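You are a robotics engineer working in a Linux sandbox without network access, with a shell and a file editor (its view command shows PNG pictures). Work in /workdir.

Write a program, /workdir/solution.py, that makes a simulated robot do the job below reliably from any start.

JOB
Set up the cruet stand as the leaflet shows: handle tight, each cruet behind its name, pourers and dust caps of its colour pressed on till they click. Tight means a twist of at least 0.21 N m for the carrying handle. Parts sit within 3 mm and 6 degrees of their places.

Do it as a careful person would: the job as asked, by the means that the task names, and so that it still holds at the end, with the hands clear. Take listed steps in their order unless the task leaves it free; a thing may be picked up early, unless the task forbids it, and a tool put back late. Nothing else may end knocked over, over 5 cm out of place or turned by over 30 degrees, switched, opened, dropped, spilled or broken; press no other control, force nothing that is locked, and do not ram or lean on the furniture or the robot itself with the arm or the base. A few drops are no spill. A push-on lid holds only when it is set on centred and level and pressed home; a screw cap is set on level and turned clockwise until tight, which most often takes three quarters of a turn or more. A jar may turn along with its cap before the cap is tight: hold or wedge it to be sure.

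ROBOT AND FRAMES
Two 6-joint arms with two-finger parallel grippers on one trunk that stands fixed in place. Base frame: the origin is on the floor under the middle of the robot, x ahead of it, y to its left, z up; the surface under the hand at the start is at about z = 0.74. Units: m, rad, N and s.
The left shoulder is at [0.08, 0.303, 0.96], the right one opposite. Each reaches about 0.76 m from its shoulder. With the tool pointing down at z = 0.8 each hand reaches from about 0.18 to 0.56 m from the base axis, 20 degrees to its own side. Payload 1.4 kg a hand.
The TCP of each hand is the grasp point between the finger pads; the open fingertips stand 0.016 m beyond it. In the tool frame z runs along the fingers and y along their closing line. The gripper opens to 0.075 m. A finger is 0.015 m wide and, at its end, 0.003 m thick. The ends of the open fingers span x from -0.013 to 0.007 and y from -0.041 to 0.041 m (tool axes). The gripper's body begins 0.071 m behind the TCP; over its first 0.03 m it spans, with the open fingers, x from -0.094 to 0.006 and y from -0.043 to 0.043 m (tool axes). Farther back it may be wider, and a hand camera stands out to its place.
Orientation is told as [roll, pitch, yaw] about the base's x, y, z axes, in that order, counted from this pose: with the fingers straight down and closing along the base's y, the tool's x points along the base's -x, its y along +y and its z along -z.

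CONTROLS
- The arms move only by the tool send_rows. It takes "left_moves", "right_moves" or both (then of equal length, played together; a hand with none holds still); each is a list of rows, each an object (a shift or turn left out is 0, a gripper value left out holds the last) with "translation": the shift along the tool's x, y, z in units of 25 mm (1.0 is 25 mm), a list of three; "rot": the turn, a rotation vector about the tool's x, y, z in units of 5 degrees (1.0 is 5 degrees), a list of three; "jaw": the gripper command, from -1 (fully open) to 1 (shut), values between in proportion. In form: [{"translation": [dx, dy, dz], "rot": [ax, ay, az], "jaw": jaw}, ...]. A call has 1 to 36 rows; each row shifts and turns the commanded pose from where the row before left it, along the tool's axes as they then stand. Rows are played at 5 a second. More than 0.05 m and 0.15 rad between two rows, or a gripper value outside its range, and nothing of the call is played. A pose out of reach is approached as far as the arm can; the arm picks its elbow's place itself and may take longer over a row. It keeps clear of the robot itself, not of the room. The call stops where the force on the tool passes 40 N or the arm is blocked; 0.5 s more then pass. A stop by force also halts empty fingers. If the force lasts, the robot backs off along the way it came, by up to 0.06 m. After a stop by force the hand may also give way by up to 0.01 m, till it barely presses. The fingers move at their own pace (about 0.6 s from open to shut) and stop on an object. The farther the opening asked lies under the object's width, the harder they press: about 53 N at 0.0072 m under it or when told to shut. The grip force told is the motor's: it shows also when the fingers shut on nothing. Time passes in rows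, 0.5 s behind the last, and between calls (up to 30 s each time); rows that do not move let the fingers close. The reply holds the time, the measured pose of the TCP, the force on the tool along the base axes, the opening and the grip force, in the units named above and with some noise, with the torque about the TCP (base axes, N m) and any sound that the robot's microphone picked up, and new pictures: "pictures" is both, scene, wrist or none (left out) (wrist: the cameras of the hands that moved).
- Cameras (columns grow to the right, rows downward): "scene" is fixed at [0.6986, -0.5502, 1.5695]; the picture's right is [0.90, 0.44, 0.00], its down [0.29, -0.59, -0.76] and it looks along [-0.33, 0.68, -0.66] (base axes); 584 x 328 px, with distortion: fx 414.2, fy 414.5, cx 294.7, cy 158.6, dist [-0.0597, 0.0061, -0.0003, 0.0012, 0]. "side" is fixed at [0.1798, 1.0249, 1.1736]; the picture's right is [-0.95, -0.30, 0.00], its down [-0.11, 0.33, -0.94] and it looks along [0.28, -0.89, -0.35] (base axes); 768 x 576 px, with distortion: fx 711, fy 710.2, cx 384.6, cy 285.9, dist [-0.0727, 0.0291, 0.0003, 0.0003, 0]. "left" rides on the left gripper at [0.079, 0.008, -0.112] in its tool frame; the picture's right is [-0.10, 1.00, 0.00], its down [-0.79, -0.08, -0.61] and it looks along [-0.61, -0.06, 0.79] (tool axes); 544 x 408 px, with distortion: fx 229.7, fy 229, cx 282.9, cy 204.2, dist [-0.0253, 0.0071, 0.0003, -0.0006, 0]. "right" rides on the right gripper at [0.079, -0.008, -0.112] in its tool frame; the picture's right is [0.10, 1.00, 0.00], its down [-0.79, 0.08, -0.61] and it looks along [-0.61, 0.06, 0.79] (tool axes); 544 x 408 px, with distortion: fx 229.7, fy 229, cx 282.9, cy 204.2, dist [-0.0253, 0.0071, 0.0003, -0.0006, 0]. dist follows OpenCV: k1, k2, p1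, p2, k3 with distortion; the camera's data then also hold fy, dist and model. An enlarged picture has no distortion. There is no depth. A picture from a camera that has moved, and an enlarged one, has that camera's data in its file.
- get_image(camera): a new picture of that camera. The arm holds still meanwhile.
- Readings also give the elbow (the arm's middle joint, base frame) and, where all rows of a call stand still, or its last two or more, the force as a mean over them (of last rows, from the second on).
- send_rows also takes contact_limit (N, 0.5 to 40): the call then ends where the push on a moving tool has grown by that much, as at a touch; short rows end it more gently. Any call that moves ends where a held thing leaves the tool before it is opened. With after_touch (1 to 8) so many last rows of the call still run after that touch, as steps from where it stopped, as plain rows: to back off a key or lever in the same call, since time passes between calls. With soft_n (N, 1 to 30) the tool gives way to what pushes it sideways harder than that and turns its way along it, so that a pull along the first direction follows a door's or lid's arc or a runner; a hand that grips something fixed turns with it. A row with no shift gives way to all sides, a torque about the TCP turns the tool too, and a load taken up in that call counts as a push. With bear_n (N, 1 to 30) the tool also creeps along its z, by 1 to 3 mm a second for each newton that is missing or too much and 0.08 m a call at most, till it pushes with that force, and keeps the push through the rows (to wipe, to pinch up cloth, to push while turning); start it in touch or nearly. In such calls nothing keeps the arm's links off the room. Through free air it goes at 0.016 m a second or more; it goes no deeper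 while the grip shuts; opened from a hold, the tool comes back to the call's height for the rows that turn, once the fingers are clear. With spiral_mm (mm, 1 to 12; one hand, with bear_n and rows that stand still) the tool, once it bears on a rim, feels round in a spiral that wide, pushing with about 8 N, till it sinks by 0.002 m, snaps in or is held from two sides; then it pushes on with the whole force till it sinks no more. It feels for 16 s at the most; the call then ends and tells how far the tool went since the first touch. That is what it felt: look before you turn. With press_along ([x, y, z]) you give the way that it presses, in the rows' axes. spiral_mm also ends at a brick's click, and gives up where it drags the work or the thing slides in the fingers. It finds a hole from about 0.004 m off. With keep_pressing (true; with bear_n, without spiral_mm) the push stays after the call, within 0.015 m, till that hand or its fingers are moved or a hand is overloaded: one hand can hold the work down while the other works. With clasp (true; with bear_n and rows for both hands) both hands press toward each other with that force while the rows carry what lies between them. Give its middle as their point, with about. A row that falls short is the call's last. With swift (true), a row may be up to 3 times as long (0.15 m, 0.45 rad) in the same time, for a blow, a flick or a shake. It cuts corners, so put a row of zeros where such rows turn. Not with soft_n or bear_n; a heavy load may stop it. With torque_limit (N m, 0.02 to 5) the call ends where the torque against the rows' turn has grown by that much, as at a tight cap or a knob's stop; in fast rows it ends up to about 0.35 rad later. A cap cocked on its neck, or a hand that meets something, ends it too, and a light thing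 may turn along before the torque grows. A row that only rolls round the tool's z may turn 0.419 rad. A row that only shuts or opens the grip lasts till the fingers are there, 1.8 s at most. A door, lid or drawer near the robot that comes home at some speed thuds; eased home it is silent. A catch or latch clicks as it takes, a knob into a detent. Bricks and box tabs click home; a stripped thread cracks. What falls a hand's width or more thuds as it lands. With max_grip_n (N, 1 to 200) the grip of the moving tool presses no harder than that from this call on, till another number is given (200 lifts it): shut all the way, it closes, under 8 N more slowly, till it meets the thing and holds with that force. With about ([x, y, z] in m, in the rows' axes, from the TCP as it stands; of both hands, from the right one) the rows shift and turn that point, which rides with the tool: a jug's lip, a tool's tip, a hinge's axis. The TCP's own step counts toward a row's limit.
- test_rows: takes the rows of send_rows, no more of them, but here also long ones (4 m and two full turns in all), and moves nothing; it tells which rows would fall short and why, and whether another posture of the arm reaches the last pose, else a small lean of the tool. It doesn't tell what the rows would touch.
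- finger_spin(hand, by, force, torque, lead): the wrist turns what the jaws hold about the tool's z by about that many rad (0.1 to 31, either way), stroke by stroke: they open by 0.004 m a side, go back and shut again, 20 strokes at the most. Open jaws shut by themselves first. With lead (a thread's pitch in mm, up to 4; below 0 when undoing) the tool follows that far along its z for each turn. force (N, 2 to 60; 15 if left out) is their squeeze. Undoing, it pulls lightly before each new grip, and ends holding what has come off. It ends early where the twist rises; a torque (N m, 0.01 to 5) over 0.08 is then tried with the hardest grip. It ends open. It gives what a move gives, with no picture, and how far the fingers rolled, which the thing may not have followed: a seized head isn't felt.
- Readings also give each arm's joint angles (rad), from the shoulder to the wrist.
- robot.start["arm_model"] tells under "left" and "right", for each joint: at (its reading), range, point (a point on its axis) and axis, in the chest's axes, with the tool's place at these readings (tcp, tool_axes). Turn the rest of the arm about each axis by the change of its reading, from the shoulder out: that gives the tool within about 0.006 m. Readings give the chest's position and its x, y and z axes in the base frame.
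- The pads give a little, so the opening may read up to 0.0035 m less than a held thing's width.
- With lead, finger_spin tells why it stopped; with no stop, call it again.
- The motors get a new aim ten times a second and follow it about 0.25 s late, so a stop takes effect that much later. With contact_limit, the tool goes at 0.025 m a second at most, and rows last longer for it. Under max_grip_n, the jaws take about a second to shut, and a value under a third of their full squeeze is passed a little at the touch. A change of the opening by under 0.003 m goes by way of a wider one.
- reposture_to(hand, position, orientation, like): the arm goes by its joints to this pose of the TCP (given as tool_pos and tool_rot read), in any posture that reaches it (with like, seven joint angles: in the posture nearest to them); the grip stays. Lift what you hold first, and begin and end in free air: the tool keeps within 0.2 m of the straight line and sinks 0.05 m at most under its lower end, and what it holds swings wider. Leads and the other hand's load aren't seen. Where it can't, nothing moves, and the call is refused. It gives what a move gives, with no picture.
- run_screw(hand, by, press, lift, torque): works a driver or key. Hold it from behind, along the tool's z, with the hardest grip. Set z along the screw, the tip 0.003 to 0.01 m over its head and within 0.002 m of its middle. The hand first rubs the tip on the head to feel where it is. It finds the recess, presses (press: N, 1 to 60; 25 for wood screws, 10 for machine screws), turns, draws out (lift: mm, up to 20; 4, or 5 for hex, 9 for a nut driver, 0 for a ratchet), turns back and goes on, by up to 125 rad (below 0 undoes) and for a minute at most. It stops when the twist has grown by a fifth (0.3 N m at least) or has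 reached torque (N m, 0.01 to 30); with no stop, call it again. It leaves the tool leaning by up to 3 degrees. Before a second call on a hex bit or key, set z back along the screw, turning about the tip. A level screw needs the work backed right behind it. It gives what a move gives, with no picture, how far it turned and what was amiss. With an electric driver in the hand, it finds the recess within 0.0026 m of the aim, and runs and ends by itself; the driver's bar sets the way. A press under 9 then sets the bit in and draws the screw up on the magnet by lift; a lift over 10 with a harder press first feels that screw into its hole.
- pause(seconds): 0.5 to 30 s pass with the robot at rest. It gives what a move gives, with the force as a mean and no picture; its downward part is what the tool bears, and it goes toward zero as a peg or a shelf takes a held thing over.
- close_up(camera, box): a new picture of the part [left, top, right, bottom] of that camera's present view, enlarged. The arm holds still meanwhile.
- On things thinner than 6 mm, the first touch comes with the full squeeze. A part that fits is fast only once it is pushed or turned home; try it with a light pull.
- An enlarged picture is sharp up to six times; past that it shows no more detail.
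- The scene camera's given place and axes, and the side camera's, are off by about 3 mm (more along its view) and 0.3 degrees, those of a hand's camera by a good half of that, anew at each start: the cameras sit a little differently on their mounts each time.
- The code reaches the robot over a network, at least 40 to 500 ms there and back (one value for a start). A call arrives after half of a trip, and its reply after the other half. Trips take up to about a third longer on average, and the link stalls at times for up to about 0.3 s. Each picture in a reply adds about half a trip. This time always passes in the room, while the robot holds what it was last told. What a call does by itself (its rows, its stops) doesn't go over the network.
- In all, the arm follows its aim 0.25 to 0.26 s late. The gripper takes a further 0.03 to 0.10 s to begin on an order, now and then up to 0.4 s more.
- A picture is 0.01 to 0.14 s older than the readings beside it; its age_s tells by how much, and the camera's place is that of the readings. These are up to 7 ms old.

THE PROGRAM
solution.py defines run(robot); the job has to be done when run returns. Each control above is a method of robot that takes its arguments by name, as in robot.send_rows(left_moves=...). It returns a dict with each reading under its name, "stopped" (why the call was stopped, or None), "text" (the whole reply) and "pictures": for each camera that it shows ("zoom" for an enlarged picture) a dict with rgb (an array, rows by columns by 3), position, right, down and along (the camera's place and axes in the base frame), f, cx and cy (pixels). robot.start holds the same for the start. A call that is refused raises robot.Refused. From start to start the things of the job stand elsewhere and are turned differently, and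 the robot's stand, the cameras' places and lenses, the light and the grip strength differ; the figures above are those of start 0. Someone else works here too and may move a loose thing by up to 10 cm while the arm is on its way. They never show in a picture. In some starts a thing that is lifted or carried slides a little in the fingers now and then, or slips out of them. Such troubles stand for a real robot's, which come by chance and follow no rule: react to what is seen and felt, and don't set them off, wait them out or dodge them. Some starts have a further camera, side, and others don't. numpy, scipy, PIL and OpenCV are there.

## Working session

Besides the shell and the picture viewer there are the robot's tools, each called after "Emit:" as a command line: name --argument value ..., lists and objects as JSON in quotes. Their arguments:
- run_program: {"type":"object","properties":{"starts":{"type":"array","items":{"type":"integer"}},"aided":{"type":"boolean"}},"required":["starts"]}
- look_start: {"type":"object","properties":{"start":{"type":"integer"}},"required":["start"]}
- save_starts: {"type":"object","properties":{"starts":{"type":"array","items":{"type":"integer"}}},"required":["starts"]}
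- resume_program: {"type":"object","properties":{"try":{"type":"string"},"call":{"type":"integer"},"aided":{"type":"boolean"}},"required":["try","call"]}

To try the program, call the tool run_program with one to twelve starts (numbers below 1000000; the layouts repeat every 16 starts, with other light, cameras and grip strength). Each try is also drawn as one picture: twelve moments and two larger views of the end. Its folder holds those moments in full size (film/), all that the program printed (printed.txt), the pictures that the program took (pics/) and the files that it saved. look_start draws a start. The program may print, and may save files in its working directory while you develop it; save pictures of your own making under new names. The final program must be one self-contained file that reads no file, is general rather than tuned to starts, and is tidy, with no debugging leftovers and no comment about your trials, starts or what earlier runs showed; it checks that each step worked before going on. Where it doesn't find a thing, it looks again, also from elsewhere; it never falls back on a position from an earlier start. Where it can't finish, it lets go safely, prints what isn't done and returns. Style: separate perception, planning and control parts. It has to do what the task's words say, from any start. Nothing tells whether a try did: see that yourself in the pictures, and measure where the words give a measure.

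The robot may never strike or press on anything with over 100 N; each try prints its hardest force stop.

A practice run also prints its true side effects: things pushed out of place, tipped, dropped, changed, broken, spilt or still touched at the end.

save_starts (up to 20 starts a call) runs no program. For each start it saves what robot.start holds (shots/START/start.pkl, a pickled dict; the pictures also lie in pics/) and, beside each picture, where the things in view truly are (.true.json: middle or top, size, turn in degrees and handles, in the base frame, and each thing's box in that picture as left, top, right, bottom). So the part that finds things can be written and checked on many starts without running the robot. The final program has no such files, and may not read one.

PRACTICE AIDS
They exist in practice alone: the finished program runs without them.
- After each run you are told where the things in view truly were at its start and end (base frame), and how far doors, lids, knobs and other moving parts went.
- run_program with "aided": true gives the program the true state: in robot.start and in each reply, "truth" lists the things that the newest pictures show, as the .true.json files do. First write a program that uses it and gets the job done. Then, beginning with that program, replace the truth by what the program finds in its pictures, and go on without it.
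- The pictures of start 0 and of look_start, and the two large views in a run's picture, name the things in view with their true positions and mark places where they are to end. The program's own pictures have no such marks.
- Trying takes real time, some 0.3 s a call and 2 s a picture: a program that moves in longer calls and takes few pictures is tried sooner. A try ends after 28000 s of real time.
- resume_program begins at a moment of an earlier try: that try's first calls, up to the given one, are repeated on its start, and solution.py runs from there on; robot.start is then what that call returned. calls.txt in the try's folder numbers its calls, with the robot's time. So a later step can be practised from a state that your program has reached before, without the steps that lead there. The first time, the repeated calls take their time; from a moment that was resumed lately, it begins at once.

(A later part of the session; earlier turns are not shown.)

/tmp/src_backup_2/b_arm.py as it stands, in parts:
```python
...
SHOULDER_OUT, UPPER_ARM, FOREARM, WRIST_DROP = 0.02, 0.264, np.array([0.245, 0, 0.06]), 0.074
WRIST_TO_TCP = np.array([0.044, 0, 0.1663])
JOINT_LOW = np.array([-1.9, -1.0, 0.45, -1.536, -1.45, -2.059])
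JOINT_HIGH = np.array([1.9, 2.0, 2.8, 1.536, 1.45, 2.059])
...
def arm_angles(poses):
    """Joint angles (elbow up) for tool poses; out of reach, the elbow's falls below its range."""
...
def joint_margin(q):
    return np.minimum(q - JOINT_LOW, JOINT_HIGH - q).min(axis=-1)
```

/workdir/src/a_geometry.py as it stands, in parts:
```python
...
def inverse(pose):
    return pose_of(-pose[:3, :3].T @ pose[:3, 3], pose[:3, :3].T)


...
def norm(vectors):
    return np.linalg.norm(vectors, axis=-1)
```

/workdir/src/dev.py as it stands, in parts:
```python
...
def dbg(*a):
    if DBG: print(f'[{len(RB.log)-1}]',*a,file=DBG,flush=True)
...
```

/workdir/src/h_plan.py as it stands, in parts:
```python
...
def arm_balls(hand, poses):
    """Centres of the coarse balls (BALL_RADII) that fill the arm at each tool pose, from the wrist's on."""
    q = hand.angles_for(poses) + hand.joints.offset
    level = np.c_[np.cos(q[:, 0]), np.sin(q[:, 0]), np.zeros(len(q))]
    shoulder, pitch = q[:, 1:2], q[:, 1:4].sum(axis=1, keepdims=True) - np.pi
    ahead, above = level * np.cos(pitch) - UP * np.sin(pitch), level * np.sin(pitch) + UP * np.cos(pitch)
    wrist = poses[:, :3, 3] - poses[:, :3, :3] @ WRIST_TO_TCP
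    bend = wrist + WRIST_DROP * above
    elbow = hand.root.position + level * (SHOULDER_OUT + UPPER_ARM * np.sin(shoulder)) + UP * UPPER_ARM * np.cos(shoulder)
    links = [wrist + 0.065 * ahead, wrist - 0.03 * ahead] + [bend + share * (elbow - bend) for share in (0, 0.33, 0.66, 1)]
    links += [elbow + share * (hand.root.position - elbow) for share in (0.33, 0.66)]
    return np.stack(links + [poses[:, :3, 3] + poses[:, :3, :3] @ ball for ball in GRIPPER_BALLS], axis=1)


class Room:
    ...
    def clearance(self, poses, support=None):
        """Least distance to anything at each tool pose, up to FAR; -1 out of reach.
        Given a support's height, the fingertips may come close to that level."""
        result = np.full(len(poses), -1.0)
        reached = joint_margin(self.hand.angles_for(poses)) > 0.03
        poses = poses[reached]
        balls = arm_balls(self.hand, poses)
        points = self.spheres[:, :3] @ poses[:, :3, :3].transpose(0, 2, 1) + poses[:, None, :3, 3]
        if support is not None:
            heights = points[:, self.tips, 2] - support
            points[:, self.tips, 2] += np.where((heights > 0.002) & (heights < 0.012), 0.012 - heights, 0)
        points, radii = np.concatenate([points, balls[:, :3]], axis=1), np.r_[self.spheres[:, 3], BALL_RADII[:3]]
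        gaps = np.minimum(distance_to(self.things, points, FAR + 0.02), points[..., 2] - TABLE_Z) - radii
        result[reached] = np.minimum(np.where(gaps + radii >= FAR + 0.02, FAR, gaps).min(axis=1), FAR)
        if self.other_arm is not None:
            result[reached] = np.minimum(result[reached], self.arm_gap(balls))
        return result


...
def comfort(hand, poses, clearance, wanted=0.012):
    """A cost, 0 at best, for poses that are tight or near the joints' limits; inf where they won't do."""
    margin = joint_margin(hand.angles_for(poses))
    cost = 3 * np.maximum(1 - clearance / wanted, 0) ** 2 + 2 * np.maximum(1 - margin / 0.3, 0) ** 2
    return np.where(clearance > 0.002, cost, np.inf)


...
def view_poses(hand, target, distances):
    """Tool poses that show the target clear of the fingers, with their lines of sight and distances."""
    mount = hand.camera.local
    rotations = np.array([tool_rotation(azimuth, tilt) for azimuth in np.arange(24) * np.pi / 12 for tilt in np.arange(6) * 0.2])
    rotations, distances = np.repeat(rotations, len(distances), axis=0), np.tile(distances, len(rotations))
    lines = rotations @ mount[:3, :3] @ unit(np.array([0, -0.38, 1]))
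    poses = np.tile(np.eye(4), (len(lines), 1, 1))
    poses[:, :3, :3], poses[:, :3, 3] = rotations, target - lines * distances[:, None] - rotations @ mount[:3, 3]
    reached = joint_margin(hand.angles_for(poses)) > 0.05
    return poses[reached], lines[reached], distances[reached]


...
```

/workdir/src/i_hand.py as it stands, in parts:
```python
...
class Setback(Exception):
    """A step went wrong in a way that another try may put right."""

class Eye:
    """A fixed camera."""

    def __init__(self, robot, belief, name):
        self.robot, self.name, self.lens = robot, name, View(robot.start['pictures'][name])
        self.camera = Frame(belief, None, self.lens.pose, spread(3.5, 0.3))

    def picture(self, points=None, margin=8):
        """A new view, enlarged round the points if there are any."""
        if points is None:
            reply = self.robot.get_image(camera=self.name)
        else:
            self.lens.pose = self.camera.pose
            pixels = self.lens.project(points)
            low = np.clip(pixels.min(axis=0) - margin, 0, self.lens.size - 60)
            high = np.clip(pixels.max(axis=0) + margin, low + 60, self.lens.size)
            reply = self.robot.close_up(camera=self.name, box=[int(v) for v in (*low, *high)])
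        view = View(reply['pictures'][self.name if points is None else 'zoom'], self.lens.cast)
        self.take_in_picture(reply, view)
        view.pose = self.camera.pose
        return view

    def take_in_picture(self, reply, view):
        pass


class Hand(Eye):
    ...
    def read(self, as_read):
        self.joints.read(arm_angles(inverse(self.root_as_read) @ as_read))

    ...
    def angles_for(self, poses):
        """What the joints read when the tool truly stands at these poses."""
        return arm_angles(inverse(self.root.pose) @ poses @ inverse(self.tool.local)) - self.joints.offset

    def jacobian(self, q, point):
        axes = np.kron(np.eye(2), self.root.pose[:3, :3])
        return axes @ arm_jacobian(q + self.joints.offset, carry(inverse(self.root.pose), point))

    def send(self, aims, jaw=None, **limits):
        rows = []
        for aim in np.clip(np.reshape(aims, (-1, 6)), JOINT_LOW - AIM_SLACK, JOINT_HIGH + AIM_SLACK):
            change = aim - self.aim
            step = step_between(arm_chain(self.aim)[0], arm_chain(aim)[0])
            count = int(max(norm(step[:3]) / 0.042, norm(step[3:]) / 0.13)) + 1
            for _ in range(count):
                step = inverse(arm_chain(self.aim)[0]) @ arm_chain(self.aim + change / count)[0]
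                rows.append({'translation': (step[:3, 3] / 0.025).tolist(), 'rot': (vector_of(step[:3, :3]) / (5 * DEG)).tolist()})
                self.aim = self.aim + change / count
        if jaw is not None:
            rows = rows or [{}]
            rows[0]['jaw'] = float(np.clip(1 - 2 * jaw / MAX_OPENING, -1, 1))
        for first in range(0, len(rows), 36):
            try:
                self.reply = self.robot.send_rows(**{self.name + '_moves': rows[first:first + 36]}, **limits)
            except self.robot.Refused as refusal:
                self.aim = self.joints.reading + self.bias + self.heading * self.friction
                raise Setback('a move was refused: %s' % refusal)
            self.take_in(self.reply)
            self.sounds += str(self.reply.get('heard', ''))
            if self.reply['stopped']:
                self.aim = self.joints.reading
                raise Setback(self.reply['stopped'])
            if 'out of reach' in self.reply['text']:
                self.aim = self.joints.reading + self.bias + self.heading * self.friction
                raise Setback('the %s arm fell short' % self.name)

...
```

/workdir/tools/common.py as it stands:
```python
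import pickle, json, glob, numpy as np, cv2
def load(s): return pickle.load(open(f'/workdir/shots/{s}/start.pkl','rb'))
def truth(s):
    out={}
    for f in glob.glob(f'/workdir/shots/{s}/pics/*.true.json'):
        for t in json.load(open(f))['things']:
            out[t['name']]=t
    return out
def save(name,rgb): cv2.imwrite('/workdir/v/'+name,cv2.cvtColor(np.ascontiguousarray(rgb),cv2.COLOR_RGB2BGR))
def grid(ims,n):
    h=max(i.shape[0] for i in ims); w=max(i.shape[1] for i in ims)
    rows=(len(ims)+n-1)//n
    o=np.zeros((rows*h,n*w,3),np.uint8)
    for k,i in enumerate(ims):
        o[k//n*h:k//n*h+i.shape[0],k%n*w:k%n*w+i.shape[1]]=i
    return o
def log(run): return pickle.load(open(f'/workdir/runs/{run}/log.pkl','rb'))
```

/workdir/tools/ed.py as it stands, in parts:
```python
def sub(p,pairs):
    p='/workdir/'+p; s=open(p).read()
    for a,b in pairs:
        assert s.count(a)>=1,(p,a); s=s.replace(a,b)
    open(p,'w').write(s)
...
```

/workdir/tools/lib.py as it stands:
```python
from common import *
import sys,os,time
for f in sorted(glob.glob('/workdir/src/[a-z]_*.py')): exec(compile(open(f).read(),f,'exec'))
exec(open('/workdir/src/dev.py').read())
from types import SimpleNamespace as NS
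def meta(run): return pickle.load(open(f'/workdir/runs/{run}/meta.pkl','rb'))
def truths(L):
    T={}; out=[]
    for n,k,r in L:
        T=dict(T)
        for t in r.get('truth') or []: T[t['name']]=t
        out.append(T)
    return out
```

```bash
cd /workdir/tools && cat > moves.py <<'E'
from lib import *
import re
for d in sorted(glob.glob(f'/workdir/runs/{sys.argv[1]}_start*'),key=lambda d:int(d.split('start')[1])):
    try: L=pickle.load(open(d+'/log.pkl','rb'))
    except: continue
    T=truths(L); txt=open(d+'/dbg.txt').read()
    print('==',d.split('/')[-1])
    held={}
    for i in range(1,len(L)):
        for n,t in T[i].items():
            p=T[i-1].get(n)
            if p and n!='leaflet' and norm(np.array(t['centre'][:2])-p['centre'][:2])>.006 and abs(t['centre'][2]-p['centre'][2])<.002 and t['centre'][2]<.83 and abs(T[0].get(n,t)['centre'][2]-t['centre'][2])<.002:
                print('   true move',i,n,p['centre'],t['centre'],p['yaw'],t['yaw'])
    for m in re.finditer(r'\[(\d+)\] notice_moves -> (\[.+\])\n\[\d+\] SETBACK',txt): print('   alarm',m[1],m[2])
    del L
E
python moves.py 013; python moves.py 011
```

```text
== 013_start0
   true move 4 long dark slat [0.6, -0.448, 0.749] [0.49, -0.448, 0.749] -90.0 -90.0
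   true move 26 long dark slat [0.49, -0.448, 0.749] [0.6, -0.448, 0.749] -90.0 -90.0
   true move 28 long dark slat [0.6, -0.448, 0.749] [0.49, -0.448, 0.749] -90.0 -90.0
   true move 41 long dark slat [0.49, -0.448, 0.749] [0.6, -0.448, 0.749] -90.0 -90.0
   true move 68 long dark slat [0.6, -0.448, 0.749] [0.49, -0.448, 0.749] -90.0 -90.0
   true move 81 long dark slat [0.49, -0.448, 0.749] [0.6, -0.448, 0.749] -90.0 -90.0
   true move 211 long dark slat [0.6, -0.448, 0.749] [0.49, -0.448, 0.749] -90.0 -90.0
   true move 226 long dark slat [0.49, -0.448, 0.749] [0.6, -0.448, 0.749] -90.0 -90.0
   true move 290 long dark slat [0.6, -0.448, 0.749] [0.49, -0.448, 0.749] -90.0 -90.0
   true move 305 long dark slat [0.49, -0.448, 0.749] [0.6, -0.448, 0.749] -90.0 -90.0
   true move 337 long dark slat [0.6, -0.448, 0.749] [0.49, -0.448, 0.749] -90.0 -90.0
   true move 350 long dark slat [0.49, -0.448, 0.749] [0.6, -0.448, 0.749] -90.0 -90.0
   true move 377 long dark slat [0.6, -0.448, 0.749] [0.49, -0.448, 0.749] -90.0 -90.0
   true move 390 long dark slat [0.49, -0.448, 0.749] [0.6, -0.448, 0.749] -90.0 -90.0
   true move 451 long dark slat [0.6, -0.448, 0.749] [0.49, -0.448, 0.749] -90.0 -90.0
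== 013_start3
   true move 4 long dark slat [0.49, -0.548, 0.749] [0.435, -0.548, 0.749] -90.0 -90.0
   true move 26 long dark slat [0.435, -0.548, 0.749] [0.49, -0.548, 0.749] -90.0 -90.0
   true move 70 long dark slat [0.49, -0.548, 0.749] [0.6, -0.548, 0.749] -90.0 -90.0
   true move 77 long dark slat [0.6, -0.548, 0.749] [0.435, -0.548, 0.749] -90.0 -90.0
   true move 241 long dark slat [0.435, -0.548, 0.749] [0.49, -0.548, 0.749] -90.0 -90.0
   true move 260 long dark slat [0.49, -0.548, 0.749] [0.325, -0.548, 0.749] -90.0 -90.0
   true move 281 long dark slat [0.325, -0.548, 0.749] [0.6, -0.548, 0.749] -90.0 -90.0
   true move 291 long dark slat [0.6, -0.548, 0.749] [0.325, -0.548, 0.749] -90.0 -90.0
   true move 293 long dark slat [0.325, -0.548, 0.749] [0.6, -0.548, 0.749] -90.0 -90.0
   true move 297 long dark slat [0.6, -0.548, 0.749] [0.325, -0.548, 0.749] -90.0 -90.0
   true move 325 long dark slat [0.325, -0.548, 0.749] [0.435, -0.548, 0.749] -90.0 -90.0
   true move 359 long dark slat [0.435, -0.548, 0.749] [0.6, -0.548, 0.749] -90.0 -90.0
   true move 360 long dark slat [0.6, -0.548, 0.749] [0.49, -0.548, 0.749] -90.0 -90.0
   true move 367 long dark slat [0.49, -0.548, 0.749] [0.6, -0.548, 0.749] -90.0 -90.0
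   true move 369 long dark slat [0.6, -0.548, 0.749] [0.435, -0.548, 0.749] -90.0 -90.0
   true move 370 long dark slat [0.435, -0.548, 0.749] [0.6, -0.548, 0.749] -90.0 -90.0
   true move 377 long dark slat [0.6, -0.548, 0.749] [0.49, -0.548, 0.749] -90.0 -90.0
   true move 485 long dark slat [0.49, -0.548, 0.749] [0.435, -0.548, 0.749] -90.0 -90.0
== 013_start5
   true move 4 long dark slat [0.54, -0.548, 0.749] [0.375, -0.548, 0.749] -90.0 -90.0
   true move 12 long dark slat [0.375, -0.548, 0.749] [0.54, -0.548, 0.749] -90.0 -90.0
   true move 69 long dark slat [0.54, -0.548, 0.749] [0.375, -0.548, 0.749] -90.0 -90.0
   true move 195 long dark slat [0.375, -0.548, 0.749] [0.485, -0.548, 0.749] -90.0 -90.0
   true move 220 long dark slat [0.485, -0.548, 0.749] [0.54, -0.548, 0.749] -90.0 -90.0
   true move 225 long dark slat [0.54, -0.548, 0.749] [0.375, -0.548, 0.749] -90.0 -90.0
   true move 240 long dark slat [0.375, -0.548, 0.749] [0.485, -0.548, 0.749] -90.0 -90.0
   true move 241 long dark slat [0.485, -0.548, 0.749] [0.375, -0.548, 0.749] -90.0 -90.0
   true move 244 long dark slat [0.375, -0.548, 0.749] [0.485, -0.548, 0.749] -90.0 -90.0
   true move 245 long dark slat [0.485, -0.548, 0.749] [0.375, -0.548, 0.749] -90.0 -90.0
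   true move 254 long dark slat [0.375, -0.548, 0.749] [0.485, -0.548, 0.749] -90.0 -90.0
   true move 255 long dark slat [0.485, -0.548, 0.749] [0.375, -0.548, 0.749] -90.0 -90.0
   true move 259 long dark slat [0.375, -0.548, 0.749] [0.485, -0.548, 0.749] -90.0 -90.0
   true move 260 long dark slat [0.485, -0.548, 0.749] [0.375, -0.548, 0.749] -90.0 -90.0
   true move 284 long dark slat [0.375, -0.548, 0.749] [0.54, -0.548, 0.749] -90.0 -90.0
   true move 297 long dark slat [0.54, -0.548, 0.749] [0.375, -0.548, 0.749] -90.0 -90.0
   true move 310 long dark slat [0.375, -0.548, 0.749] [0.65, -0.548, 0.749] -90.0 -90.0
   true move 328 long dark slat [0.65, -0.548, 0.749] [0.375, -0.548, 0.749] -90.0 -90.0
   true move 348 long dark slat [0.375, -0.548, 0.749] [0.485, -0.548, 0.749] -90.0 -90.0
   true move 361 long dark slat [0.485, -0.548, 0.749] [0.375, -0.548, 0.749] -90.0 -90.0
   true move 367 long dark slat [0.375, -0.548, 0.749] [0.485, -0.548, 0.749] -90.0 -90.0
   true move 381 long dark slat [0.485, -0.548, 0.749] [0.375, -0.548, 0.749] -90.0 -90.0
   true move 382 long dark slat [0.375, -0.548, 0.749] [0.485, -0.548, 0.749] -90.0 -90.0
   true move 384 long dark slat [0.485, -0.548, 0.749] [0.375, -0.548, 0.749] -90.0 -90.0
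   true move 389 long dark slat [0.375, -0.548, 0.749] [0.485, -0.548, 0.749] -90.0 -90.0
   true move 391 long dark slat [0.485, -0.548, 0.749] [0.375, -0.548, 0.749] -90.0 -90.0
   true move 392 long dark slat [0.375, -0.548, 0.749] [0.485, -0.548, 0.749] -90.0 -90.0
   true move 408 long dark slat [0.485, -0.548, 0.749] [0.375, -0.548, 0.749] -90.0 -90.0
   true move 410 long dark slat [0.375, -0.548, 0.749] [0.65, -0.548, 0.749] -90.0 -90.0
   true move 448 long dark slat [0.65, -0.548, 0.749] [0.375, -0.548, 0.749] -90.0 -90.0
   true move 452 long dark slat [0.375, -0.548, 0.749] [0.65, -0.548, 0.749] -90.0 -90.0
   true move 453 long dark slat [0.65, -0.548, 0.749] [0.375, -0.548, 0.749] -90.0 -90.0
   true move 456 long dark slat [0.375, -0.548, 0.749] [0.65, -0.548, 0.749] -90.0 -90.0
   true move 514 long dark slat [0.65, -0.548, 0.749] [0.375, -0.548, 0.749] -90.0 -90.0
   alarm 309 ['rack', 'green cap', 'red pourer', 'red cap']
   alarm 347 ['rack', 'red pourer']
   alarm 410 ['rack', 'green cap', 'red pourer', 'red cap']
   alarm 453 ['rack', 'green cap', 'red pourer', 'red cap']
== 013_start6
   true move 19 long dark slat [0.39, -0.448, 0.749] [0.5, -0.448, 0.749] -90.0 -90.0
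   true move 28 long dark slat [0.5, -0.448, 0.749] [0.39, -0.448, 0.749] -90.0 -90.0
   true move 43 long dark slat [0.39, -0.448, 0.749] [0.225, -0.448, 0.749] -90.0 -90.0
   true move 62 long dark slat [0.225, -0.448, 0.749] [0.39, -0.448, 0.749] -90.0 -90.0
   true move 64 long dark slat [0.39, -0.448, 0.749] [0.5, -0.448, 0.749] -90.0 -90.0
   true move 78 long dark slat [0.5, -0.448, 0.749] [0.39, -0.448, 0.749] -90.0 -90.0
   true move 80 long dark slat [0.39, -0.448, 0.749] [0.335, -0.448, 0.749] -90.0 -90.0
   true move 191 long dark slat [0.335, -0.448, 0.749] [0.225, -0.448, 0.749] -90.0 -90.0
   true move 213 long dark slat [0.225, -0.448, 0.749] [0.39, -0.448, 0.749] -90.0 -90.0
   true move 228 long dark slat [0.39, -0.448, 0.749] [0.225, -0.448, 0.749] -90.0 -90.0
   true move 253 long dark slat [0.225, -0.448, 0.749] [0.39, -0.448, 0.749] -90.0 -90.0
   true move 316 long dark slat [0.39, -0.448, 0.749] [0.335, -0.448, 0.749] -90.0 -90.0
   true move 350 long dark slat [0.335, -0.448, 0.749] [0.5, -0.448, 0.749] -90.0 -90.0
   true move 354 long dark slat [0.5, -0.448, 0.749] [0.39, -0.448, 0.749] -90.0 -90.0
   true move 356 long dark slat [0.39, -0.448, 0.749] [0.5, -0.448, 0.749] -90.0 -90.0
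   true move 364 long dark slat [0.5, -0.448, 0.749] [0.39, -0.448, 0.749] -90.0 -90.0
   true move 388 long dark slat [0.39, -0.448, 0.749] [0.5, -0.448, 0.749] -90.0 -90.0
   true move 400 long dark slat [0.5, -0.448, 0.749] [0.39, -0.448, 0.749] -90.0 -90.0
== 013_start8
   true move 4 long dark slat [0.225, -0.498, 0.749] [0.39, -0.498, 0.749] -90.0 -90.0
   true move 28 long dark slat [0.39, -0.498, 0.749] [0.5, -0.498, 0.749] -90.0 -90.0
   true move 30 long dark slat [0.5, -0.498, 0.749] [0.39, -0.498, 0.749] -90.0 -90.0
   true move 174 long dark slat [0.39, -0.498, 0.749] [0.225, -0.498, 0.749] -90.0 -90.0
   true move 195 long dark slat [0.225, -0.498, 0.749] [0.39, -0.498, 0.749] -90.0 -90.0
   true move 324 long dark slat [0.39, -0.498, 0.749] [0.5, -0.498, 0.749] -90.0 -90.0
   true move 326 long dark slat [0.5, -0.498, 0.749] [0.39, -0.498, 0.749] -90.0 -90.0
== 013_start9
   true move 25 long dark slat [0.44, -0.498, 0.749] [0.55, -0.498, 0.749] -90.0 -90.0
   true move 27 long dark slat [0.55, -0.498, 0.749] [0.44, -0.498, 0.749] -90.0 -90.0
   true move 65 long dark slat [0.44, -0.498, 0.749] [0.275, -0.498, 0.749] -90.0 -90.0
   true move 251 long dark slat [0.275, -0.498, 0.749] [0.44, -0.498, 0.749] -90.0 -90.0
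   true move 252 long dark slat [0.44, -0.498, 0.749] [0.55, -0.498, 0.749] -90.0 -90.0
   true move 253 long dark slat [0.55, -0.498, 0.749] [0.44, -0.498, 0.749] -90.0 -90.0
   true move 279 long dark slat [0.44, -0.498, 0.749] [0.55, -0.498, 0.749] -90.0 -90.0
   true move 280 long dark slat [0.55, -0.498, 0.749] [0.44, -0.498, 0.749] -90.0 -90.0
   true move 298 long dark slat [0.44, -0.498, 0.749] [0.55, -0.498, 0.749] -90.0 -90.0
   true move 309 long dark slat [0.55, -0.498, 0.749] [0.44, -0.498, 0.749] -90.0 -90.0
   true move 344 long dark slat [0.44, -0.498, 0.749] [0.55, -0.498, 0.749] -90.0 -90.0
   true move 355 long dark slat [0.55, -0.498, 0.749] [0.44, -0.498, 0.749] -90.0 -90.0
== 013_start10
   true move 26 long dark slat [0.44, -0.498, 0.749] [0.55, -0.498, 0.749] -90.0 -90.0
   true move 28 long dark slat [0.55, -0.498, 0.749] [0.44, -0.498, 0.749] -90.0 -90.0
   true move 75 long dark slat [0.44, -0.498, 0.749] [0.275, -0.498, 0.749] -90.0 -90.0
   true move 294 long dark slat [0.275, -0.498, 0.749] [0.55, -0.498, 0.749] -90.0 -90.0
   true move 296 long dark slat [0.55, -0.498, 0.749] [0.44, -0.498, 0.749] -90.0 -90.0
   true move 311 long dark slat [0.44, -0.498, 0.749] [0.275, -0.498, 0.749] -90.0 -90.0
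   true move 335 long dark slat [0.275, -0.498, 0.749] [0.55, -0.498, 0.749] -90.0 -90.0
   true move 375 long dark slat [0.55, -0.498, 0.749] [0.44, -0.498, 0.749] -90.0 -90.0
   true move 454 long dark slat [0.44, -0.498, 0.749] [0.385, -0.498, 0.749] -90.0 -90.0
   true move 456 red dust cap [0.497, -0.136, 0.751] [0.519, -0.144, 0.751] -1.0 -1.0
   true move 457 red dust cap [0.519, -0.144, 0.751] [0.535, -0.149, 0.751] -1.0 -1.0
   true move 458 red dust cap [0.535, -0.149, 0.751] [0.56, -0.158, 0.751] -1.0 -1.0
   true move 527 long dark slat [0.385, -0.498, 0.749] [0.44, -0.498, 0.749] -90.0 -90.0
   alarm 475 ['rack']
== 013_start11
   true move 4 long dark slat [0.385, -0.498, 0.749] [0.44, -0.498, 0.749] -90.0 -90.0
   true move 25 long dark slat [0.44, -0.498, 0.749] [0.55, -0.498, 0.749] -90.0 -90.0
   true move 27 long dark slat [0.55, -0.498, 0.749] [0.44, -0.498, 0.749] -90.0 -90.0
   true move 67 long dark slat [0.44, -0.498, 0.749] [0.55, -0.498, 0.749] -90.0 -90.0
   true move 300 long dark slat [0.55, -0.498, 0.749] [0.44, -0.498, 0.749] -90.0 -90.0
   true move 302 long dark slat [0.44, -0.498, 0.749] [0.55, -0.498, 0.749] -90.0 -90.0
   true move 317 long dark slat [0.55, -0.498, 0.749] [0.44, -0.498, 0.749] -90.0 -90.0
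   true move 340 long dark slat [0.44, -0.498, 0.749] [0.55, -0.498, 0.749] -90.0 -90.0
   true move 355 long dark slat [0.55, -0.498, 0.749] [0.385, -0.498, 0.749] -90.0 -90.0
   true move 376 long dark slat [0.385, -0.498, 0.749] [0.55, -0.498, 0.749] -90.0 -90.0
   true move 378 long dark slat [0.55, -0.498, 0.749] [0.44, -0.498, 0.749] -90.0 -90.0
== 013_start13
   true move 19 long dark slat [0.44, -0.448, 0.749] [0.55, -0.448, 0.749] -90.0 -90.0
   true move 28 long dark slat [0.55, -0.448, 0.749] [0.44, -0.448, 0.749] -90.0 -90.0
   true move 43 long dark slat [0.44, -0.448, 0.749] [0.275, -0.448, 0.749] -90.0 -90.0
   true move 74 long dark slat [0.275, -0.448, 0.749] [0.44, -0.448, 0.749] -90.0 -90.0
   true move 76 long dark slat [0.44, -0.448, 0.749] [0.55, -0.448, 0.749] -90.0 -90.0
   true move 93 long dark slat [0.55, -0.448, 0.749] [0.44, -0.448, 0.749] -90.0 -90.0
   true move 100 long dark slat [0.44, -0.448, 0.749] [0.385, -0.448, 0.749] -90.0 -90.0
   true move 102 long dark slat [0.385, -0.448, 0.749] [0.55, -0.448, 0.749] -90.0 -90.0
   true move 103 long dark slat [0.55, -0.448, 0.749] [0.44, -0.448, 0.749] -90.0 -90.0
   true move 105 long dark slat [0.44, -0.448, 0.749] [0.385, -0.448, 0.749] -90.0 -90.0
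   true move 227 long dark slat [0.385, -0.448, 0.749] [0.55, -0.448, 0.749] -90.0 -90.0
   true move 247 long dark slat [0.55, -0.448, 0.749] [0.44, -0.448, 0.749] -90.0 -90.0
   true move 278 long dark slat [0.44, -0.448, 0.749] [0.55, -0.448, 0.749] -90.0 -90.0
   true move 279 long dark slat [0.55, -0.448, 0.749] [0.44, -0.448, 0.749] -90.0 -90.0
   true move 327 long dark slat [0.44, -0.448, 0.749] [0.55, -0.448, 0.749] -90.0 -90.0
   true move 334 long dark slat [0.55, -0.448, 0.749] [0.44, -0.448, 0.749] -90.0 -90.0
   true move 358 long dark slat [0.44, -0.448, 0.749] [0.385, -0.448, 0.749] -90.0 -90.0
   true move 374 long dark slat [0.385, -0.448, 0.749] [0.55, -0.448, 0.749] -90.0 -90.0
   true move 376 long dark slat [0.55, -0.448, 0.749] [0.385, -0.448, 0.749] -90.0 -90.0
   true move 410 long dark slat [0.385, -0.448, 0.749] [0.44, -0.448, 0.749] -90.0 -90.0
   true move 450 floor board [0.337, -0.673, 0.747] [0.275, -0.673, 0.747] -90.0 -90.0
   alarm 77 ['rack']
   alarm 359 ['green cap', 'red pourer', 'red cap']
== 013_start14
   true move 4 long dark slat [0.054, -0.334, 0.749] [0.249, -0.529, 0.749] -135.0 -135.0
   true move 42 long dark slat [0.249, -0.529, 0.749] [0.054, -0.334, 0.749] -135.0 -135.0
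   true move 44 long dark slat [0.054, -0.334, 0.749] [0.171, -0.451, 0.749] -135.0 -135.0
   true move 67 long dark slat [0.171, -0.451, 0.749] [0.054, -0.334, 0.749] -135.0 -135.0
   true move 84 long dark slat [0.054, -0.334, 0.749] [0.132, -0.412, 0.749] -135.0 -135.0
   true move 209 long dark slat [0.132, -0.412, 0.749] [0.249, -0.529, 0.749] -135.0 -135.0
   true move 222 long dark slat [0.249, -0.529, 0.749] [0.054, -0.334, 0.749] -135.0 -135.0
   true move 227 long dark slat [0.054, -0.334, 0.749] [0.249, -0.529, 0.749] -135.0 -135.0
   true move 228 long dark slat [0.249, -0.529, 0.749] [0.054, -0.334, 0.749] -135.0 -135.0
   true move 230 long dark slat [0.054, -0.334, 0.749] [0.132, -0.412, 0.749] -135.0 -135.0
   true move 279 long dark slat [0.132, -0.412, 0.749] [0.171, -0.451, 0.749] -135.0 -135.0
   true move 283 long dark slat [0.171, -0.451, 0.749] [0.054, -0.334, 0.749] -135.0 -135.0
   true move 301 long dark slat [0.054, -0.334, 0.749] [0.249, -0.529, 0.749] -135.0 -135.0
   true move 347 long dark slat [0.249, -0.529, 0.749] [0.054, -0.334, 0.749] -135.0 -135.0
   true move 393 long dark slat [0.054, -0.334, 0.749] [0.249, -0.529, 0.749] -135.0 -135.0
   true move 423 long dark slat [0.249, -0.529, 0.749] [0.054, -0.334, 0.749] -135.0 -135.0
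   true move 516 long dark slat [0.054, -0.334, 0.749] [0.249, -0.529, 0.749] -135.0 -135.0
   alarm 348 ['rack', 'red pourer', 'red cap']
   alarm 365 ['red pourer']
   alarm 462 ['base', 'rack', 'red cap']
== 013_start15
   true move 4 long dark slat [0.375, -0.498, 0.749] [0.485, -0.498, 0.749] -90.0 -90.0
   true move 23 long dark slat [0.485, -0.498, 0.749] [0.65, -0.498, 0.749] -90.0 -90.0
   true move 26 long dark slat [0.65, -0.498, 0.749] [0.54, -0.498, 0.749] -90.0 -90.0
   true move 70 long dark slat [0.54, -0.498, 0.749] [0.65, -0.498, 0.749] -90.0 -90.0
   true move 74 long dark slat [0.65, -0.498, 0.749] [0.375, -0.498, 0.749] -90.0 -90.0
   true move 297 long dark slat [0.375, -0.498, 0.749] [0.54, -0.498, 0.749] -90.0 -90.0
   true move 316 long dark slat [0.54, -0.498, 0.749] [0.485, -0.498, 0.749] -90.0 -90.0
   true move 355 long dark slat [0.485, -0.498, 0.749] [0.54, -0.498, 0.749] -90.0 -90.0
== 013_start18
   true move 26 long dark slat [0.44, -0.498, 0.749] [0.55, -0.498, 0.749] -90.0 -90.0
   true move 28 long dark slat [0.55, -0.498, 0.749] [0.44, -0.498, 0.749] -90.0 -90.0
   true move 78 long dark slat [0.44, -0.498, 0.749] [0.55, -0.498, 0.749] -90.0 -90.0
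   true move 80 long dark slat [0.55, -0.498, 0.749] [0.275, -0.498, 0.749] -90.0 -90.0
   true move 228 long dark slat [0.275, -0.498, 0.749] [0.44, -0.498, 0.749] -90.0 -90.0
   true move 365 long dark slat [0.44, -0.498, 0.749] [0.55, -0.498, 0.749] -90.0 -90.0
   true move 408 long dark slat [0.55, -0.498, 0.749] [0.44, -0.498, 0.749] -90.0 -90.0
   alarm 313 ['green pourer', 'red pourer']
== 011_start1
   true move 4 long dark slat [0.49, -0.548, 0.749] [0.435, -0.548, 0.749] -90.0 -90.0
   true move 26 long dark slat [0.435, -0.548, 0.749] [0.49, -0.548, 0.749] -90.0 -90.0
   true move 62 long dark slat [0.49, -0.548, 0.749] [0.6, -0.548, 0.749] -90.0 -90.0
   true move 241 long dark slat [0.6, -0.548, 0.749] [0.49, -0.548, 0.749] -90.0 -90.0
   true move 260 long dark slat [0.49, -0.548, 0.749] [0.435, -0.548, 0.749] -90.0 -90.0
   true move 410 long dark slat [0.435, -0.548, 0.749] [0.49, -0.548, 0.749] -90.0 -90.0
   true move 416 long dark slat [0.49, -0.548, 0.749] [0.6, -0.548, 0.749] -90.0 -90.0
   true move 428 long dark slat [0.6, -0.548, 0.749] [0.49, -0.548, 0.749] -90.0 -90.0
   true move 544 long dark slat [0.49, -0.548, 0.749] [0.435, -0.548, 0.749] -90.0 -90.0
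   alarm 492 ['rack', 'red cap']
== 011_start2
   true move 26 long dark slat [0.44, -0.498, 0.749] [0.55, -0.498, 0.749] -90.0 -90.0
   true move 28 long dark slat [0.55, -0.498, 0.749] [0.44, -0.498, 0.749] -90.0 -90.0
   true move 59 long dark slat [0.44, -0.498, 0.749] [0.55, -0.498, 0.749] -90.0 -90.0
   true move 61 long dark slat [0.55, -0.498, 0.749] [0.275, -0.498, 0.749] -90.0 -90.0
   true move 202 long dark slat [0.275, -0.498, 0.749] [0.44, -0.498, 0.749] -90.0 -90.0
   true move 396 long dark slat [0.44, -0.498, 0.749] [0.385, -0.498, 0.749] -90.0 -90.0
   true move 398 long dark slat [0.385, -0.498, 0.749] [0.55, -0.498, 0.749] -90.0 -90.0
   true move 433 long dark slat [0.55, -0.498, 0.749] [0.44, -0.498, 0.749] -90.0 -90.0
== 011_start4
   true move 4 long dark slat [0.225, -0.548, 0.749] [0.39, -0.548, 0.749] -90.0 -90.0
   true move 62 long dark slat [0.39, -0.548, 0.749] [0.225, -0.548, 0.749] -90.0 -90.0
   true move 181 long dark slat [0.225, -0.548, 0.749] [0.39, -0.548, 0.749] -90.0 -90.0
   true move 183 long dark slat [0.39, -0.548, 0.749] [0.5, -0.548, 0.749] -90.0 -90.0
   true move 184 long dark slat [0.5, -0.548, 0.749] [0.39, -0.548, 0.749] -90.0 -90.0
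   true move 259 long dark slat [0.39, -0.548, 0.749] [0.335, -0.548, 0.749] -90.0 -90.0
   true move 261 long dark slat [0.335, -0.548, 0.749] [0.225, -0.548, 0.749] -90.0 -90.0
   true move 294 long dark slat [0.225, -0.548, 0.749] [0.335, -0.548, 0.749] -90.0 -90.0
   true move 328 long dark slat [0.335, -0.548, 0.749] [0.39, -0.548, 0.749] -90.0 -90.0
   true move 371 long dark slat [0.39, -0.548, 0.749] [0.5, -0.548, 0.749] -90.0 -90.0
   true move 404 long dark slat [0.5, -0.548, 0.749] [0.39, -0.548, 0.749] -90.0 -90.0
== 011_start7
   true move 4 long dark slat [0.385, -0.498, 0.749] [0.44, -0.498, 0.749] -90.0 -90.0
   true move 26 long dark slat [0.44, -0.498, 0.749] [0.55, -0.498, 0.749] -90.0 -90.0
   true move 28 long dark slat [0.55, -0.498, 0.749] [0.44, -0.498, 0.749] -90.0 -90.0
   true move 43 long dark slat [0.44, -0.498, 0.749] [0.275, -0.498, 0.749] -90.0 -90.0
   true move 52 long dark slat [0.275, -0.498, 0.749] [0.44, -0.498, 0.749] -90.0 -90.0
   true move 88 long dark slat [0.44, -0.498, 0.749] [0.55, -0.498, 0.749] -90.0 -90.0
   true move 212 long dark slat [0.55, -0.498, 0.749] [0.275, -0.498, 0.749] -90.0 -90.0
   true move 247 long dark slat [0.275, -0.498, 0.749] [0.55, -0.498, 0.749] -90.0 -90.0
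   true move 278 long dark slat [0.55, -0.498, 0.749] [0.385, -0.498, 0.749] -90.0 -90.0
   true move 324 long dark slat [0.385, -0.498, 0.749] [0.55, -0.498, 0.749] -90.0 -90.0
   true move 326 long dark slat [0.55, -0.498, 0.749] [0.44, -0.498, 0.749] -90.0 -90.0
   true move 352 long dark slat [0.44, -0.498, 0.749] [0.385, -0.498, 0.749] -90.0 -90.0
   true move 362 long dark slat [0.385, -0.498, 0.749] [0.44, -0.498, 0.749] -90.0 -90.0
   true move 406 long dark slat [0.44, -0.498, 0.749] [0.55, -0.498, 0.749] -90.0 -90.0
   true move 419 red dust cap [0.308, -0.164, 0.751] [0.308, -0.17, 0.751] -129.0 -129.0
   true move 422 long dark slat [0.55, -0.498, 0.749] [0.44, -0.498, 0.749] -90.0 -90.0
== 011_start9
   true move 25 long dark slat [0.44, -0.498, 0.749] [0.55, -0.498, 0.749] -90.0 -90.0
   true move 27 long dark slat [0.55, -0.498, 0.749] [0.44, -0.498, 0.749] -90.0 -90.0
   true move 98 long dark slat [0.44, -0.498, 0.749] [0.275, -0.498, 0.749] -90.0 -90.0
   true move 280 long dark slat [0.275, -0.498, 0.749] [0.55, -0.498, 0.749] -90.0 -90.0
   true move 282 long dark slat [0.55, -0.498, 0.749] [0.44, -0.498, 0.749] -90.0 -90.0
   true move 316 long dark slat [0.44, -0.498, 0.749] [0.55, -0.498, 0.749] -90.0 -90.0
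   true move 357 long dark slat [0.55, -0.498, 0.749] [0.44, -0.498, 0.749] -90.0 -90.0
   true move 394 long dark slat [0.44, -0.498, 0.749] [0.385, -0.498, 0.749] -90.0 -90.0
   true move 396 long dark slat [0.385, -0.498, 0.749] [0.44, -0.498, 0.749] -90.0 -90.0
   true move 430 long dark slat [0.44, -0.498, 0.749] [0.55, -0.498, 0.749] -90.0 -90.0
   true move 616 long dark slat [0.55, -0.498, 0.749] [0.44, -0.498, 0.749] -90.0 -90.0
   true move 621 long dark slat [0.44, -0.498, 0.749] [0.55, -0.498, 0.749] -90.0 -90.0
   true move 807 long dark slat [0.55, -0.498, 0.749] [0.44, -0.498, 0.749] -90.0 -90.0
== 011_start12
   true move 22 long dark slat [0.49, -0.448, 0.749] [0.435, -0.448, 0.749] -90.0 -90.0
   true move 28 long dark slat [0.435, -0.448, 0.749] [0.6, -0.448, 0.749] -90.0 -90.0
   true move 30 long dark slat [0.6, -0.448, 0.749] [0.49, -0.448, 0.749] -90.0 -90.0
   true move 65 long dark slat [0.49, -0.448, 0.749] [0.6, -0.448, 0.749] -90.0 -90.0
   true move 78 long dark slat [0.6, -0.448, 0.749] [0.49, -0.448, 0.749] -90.0 -90.0
   true move 80 long dark slat [0.49, -0.448, 0.749] [0.325, -0.448, 0.749] -90.0 -90.0
   true move 226 long dark slat [0.325, -0.448, 0.749] [0.49, -0.448, 0.749] -90.0 -90.0
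   true move 245 long dark slat [0.49, -0.448, 0.749] [0.6, -0.448, 0.749] -90.0 -90.0
   true move 270 long dark slat [0.6, -0.448, 0.749] [0.49, -0.448, 0.749] -90.0 -90.0
   true move 276 long dark slat [0.49, -0.448, 0.749] [0.435, -0.448, 0.749] -90.0 -90.0
   true move 278 long dark slat [0.435, -0.448, 0.749] [0.6, -0.448, 0.749] -90.0 -90.0
   true move 286 long dark slat [0.6, -0.448, 0.749] [0.49, -0.448, 0.749] -90.0 -90.0
   true move 314 long dark slat [0.49, -0.448, 0.749] [0.435, -0.448, 0.749] -90.0 -90.0
   true move 348 long dark slat [0.435, -0.448, 0.749] [0.49, -0.448, 0.749] -90.0 -90.0
```

```bash
cd /workdir && rm -rf /tmp/src_backup_3 && cp -r src /tmp/src_backup_3 && cd tools && sed -i "s/if p and n!='leaflet' and/if p and n in TRUE_NAMES.values() and n!='leaflet' and/" moves.py && python - <<'E'
from ed import *
sub('src/b_arm.py',[("JOINT_LOW = np.array([-1.9, -1.0, 0.45,","JOINT_LOW = np.array([-1.9, -1.0, 0.5,")])
sub('src/i_hand.py',[
("""    def jacobian(self, q, point):""",
'''    def posture(self, poses):
        """The angles at which the joints truly stand then."""
        return arm_angles(inverse(self.root_as_read) @ poses)

    def margin(self, poses):
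        return np.minimum(joint_margin(self.angles_for(poses)), joint_margin(self.posture(poses)))

    def jacobian(self, q, point):'''),
("""                self.aim = self.joints.reading
                raise Setback(self.reply['stopped'])
            if 'out of reach'""","""                self.aim = self.joints.reading
                if self.load is not None or 'left the tool' not in self.reply['stopped']:
                    raise Setback(self.reply['stopped'])
            if 'out of reach'"""),
("""class Eye:""",'''class Slip(Setback):
    """The part is no longer held well enough to go on with."""


class Eye:'''),
])
sub('src/h_plan.py',[
("    q = hand.angles_for(poses) + hand.joints.offset\n","    q = hand.posture(poses)\n"),
("    elbow = hand.root.position + level * (SHOULDER_OUT","    root = hand.root_as_read[:3, 3]\n    elbow = root + level * (SHOULDER_OUT"),
("share * (hand.root.position - elbow)","share * (root - elbow)"),
("joint_margin(self.hand.angles_for(poses)) > 0.03","self.hand.margin(poses) > 0.03"),
("    margin = joint_margin(hand.angles_for(poses))\n    cost = 3 * np.maximum(1 - clearance / wanted, 0) ** 2 + 2 * np.maximum(1 - margin / 0.3, 0) ** 2",
 "    cost = 3 * np.maximum(1 - clearance / wanted, 0) ** 2 + 2 * np.maximum(1 - hand.margin(poses) / 0.3, 0) ** 2"),
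("joint_margin(hand.angles_for(poses)) > 0.05","hand.margin(poses) > 0.05"),
])
E
cat planoff.py
```

```text
from lib import *
for s in map(int,sys.argv[1:]) if len(sys.argv)>1 else range(16):
    st=load(s); T=truth(s); W=World(NS(start=st)); t0=time.time()
    for n in KINDS:
        p=truth_pose(T,n)
        if p is not None: W.put(n,p)
    print('start',s,[n for n in KINDS if n not in W.parts])
    def go(h,P):
        r=plan_route(Room(h,W.others(h.load),h.opening,h.load,[h.other.tool.pose]),h.tool.pose,P,W.rng); h.joints.read(h.angles_for(P)); return None if r is None else len(r)
    for n in ORDER:
        part=W.parts[n]; seat=W.seat_of(n); oth=W.others(part); r=plan_transfer(W.hands,part,seat,oth)
        if r is None: print('   ',n,'NONE')
        else:
            h,g,at=r; P=part.pose@g; pc=pick_costs(h,part,g,oth)[1]; sides,a,c=best_side(h,part,g,seat,oth)
            r0=go(h.other,plan_retreat(h.other,[P,*at]))
            h.opening=approach_opening(part.kind); r1=go(h,backed_off(P,HOVER)); h.joints.read(h.angles_for(raised(P,part.kind.lift))); h.opening=part.kind.width; h.load=part; part.attach(h.tool,inverse(g),spread(1,1)); r2=go(h,raised(at[0],seat.depth+LEAD_IN))
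            lo=plan_lookout(h.other,seat,W.others(),at)
            if lo is None: print('NO LOOKOUT'); ang=0
            else: r0=(r0,go(h.other,lo)); ang=np.arccos(unit(h.other.camera.position-seat.mouth)@unit(h.camera.position-seat.mouth))/DEG
            gap=Room(h.other,[],.07,other_at=at).arm_gap(arm_balls(h.other,h.other.tool.pose[None]))[0]
            h.load=None; h.joints.read(h.angles_for(backed_off(at[0],HOVER)))
            print(f'    {n:13s}{h.name:6s} tilt {np.pi-lean_of(g):.2f} pick az {heading_of(h,P)/DEG:4.0f} c {pc.min():.2f} | place az {heading_of(h,at[0])/DEG:4.0f} c {c:.2f} stroke {a/DEG:.0f} routes',r0,r1,r2,'lookout',h.other.tool.position,'d %.2f angle %.0f gap %.2f'%(norm(h.other.camera.position-seat.mouth),ang,gap))
        part.attach(seat.host,seat.local,spread(1,1))
    print('    ',round(time.time()-t0,1),'s')
```

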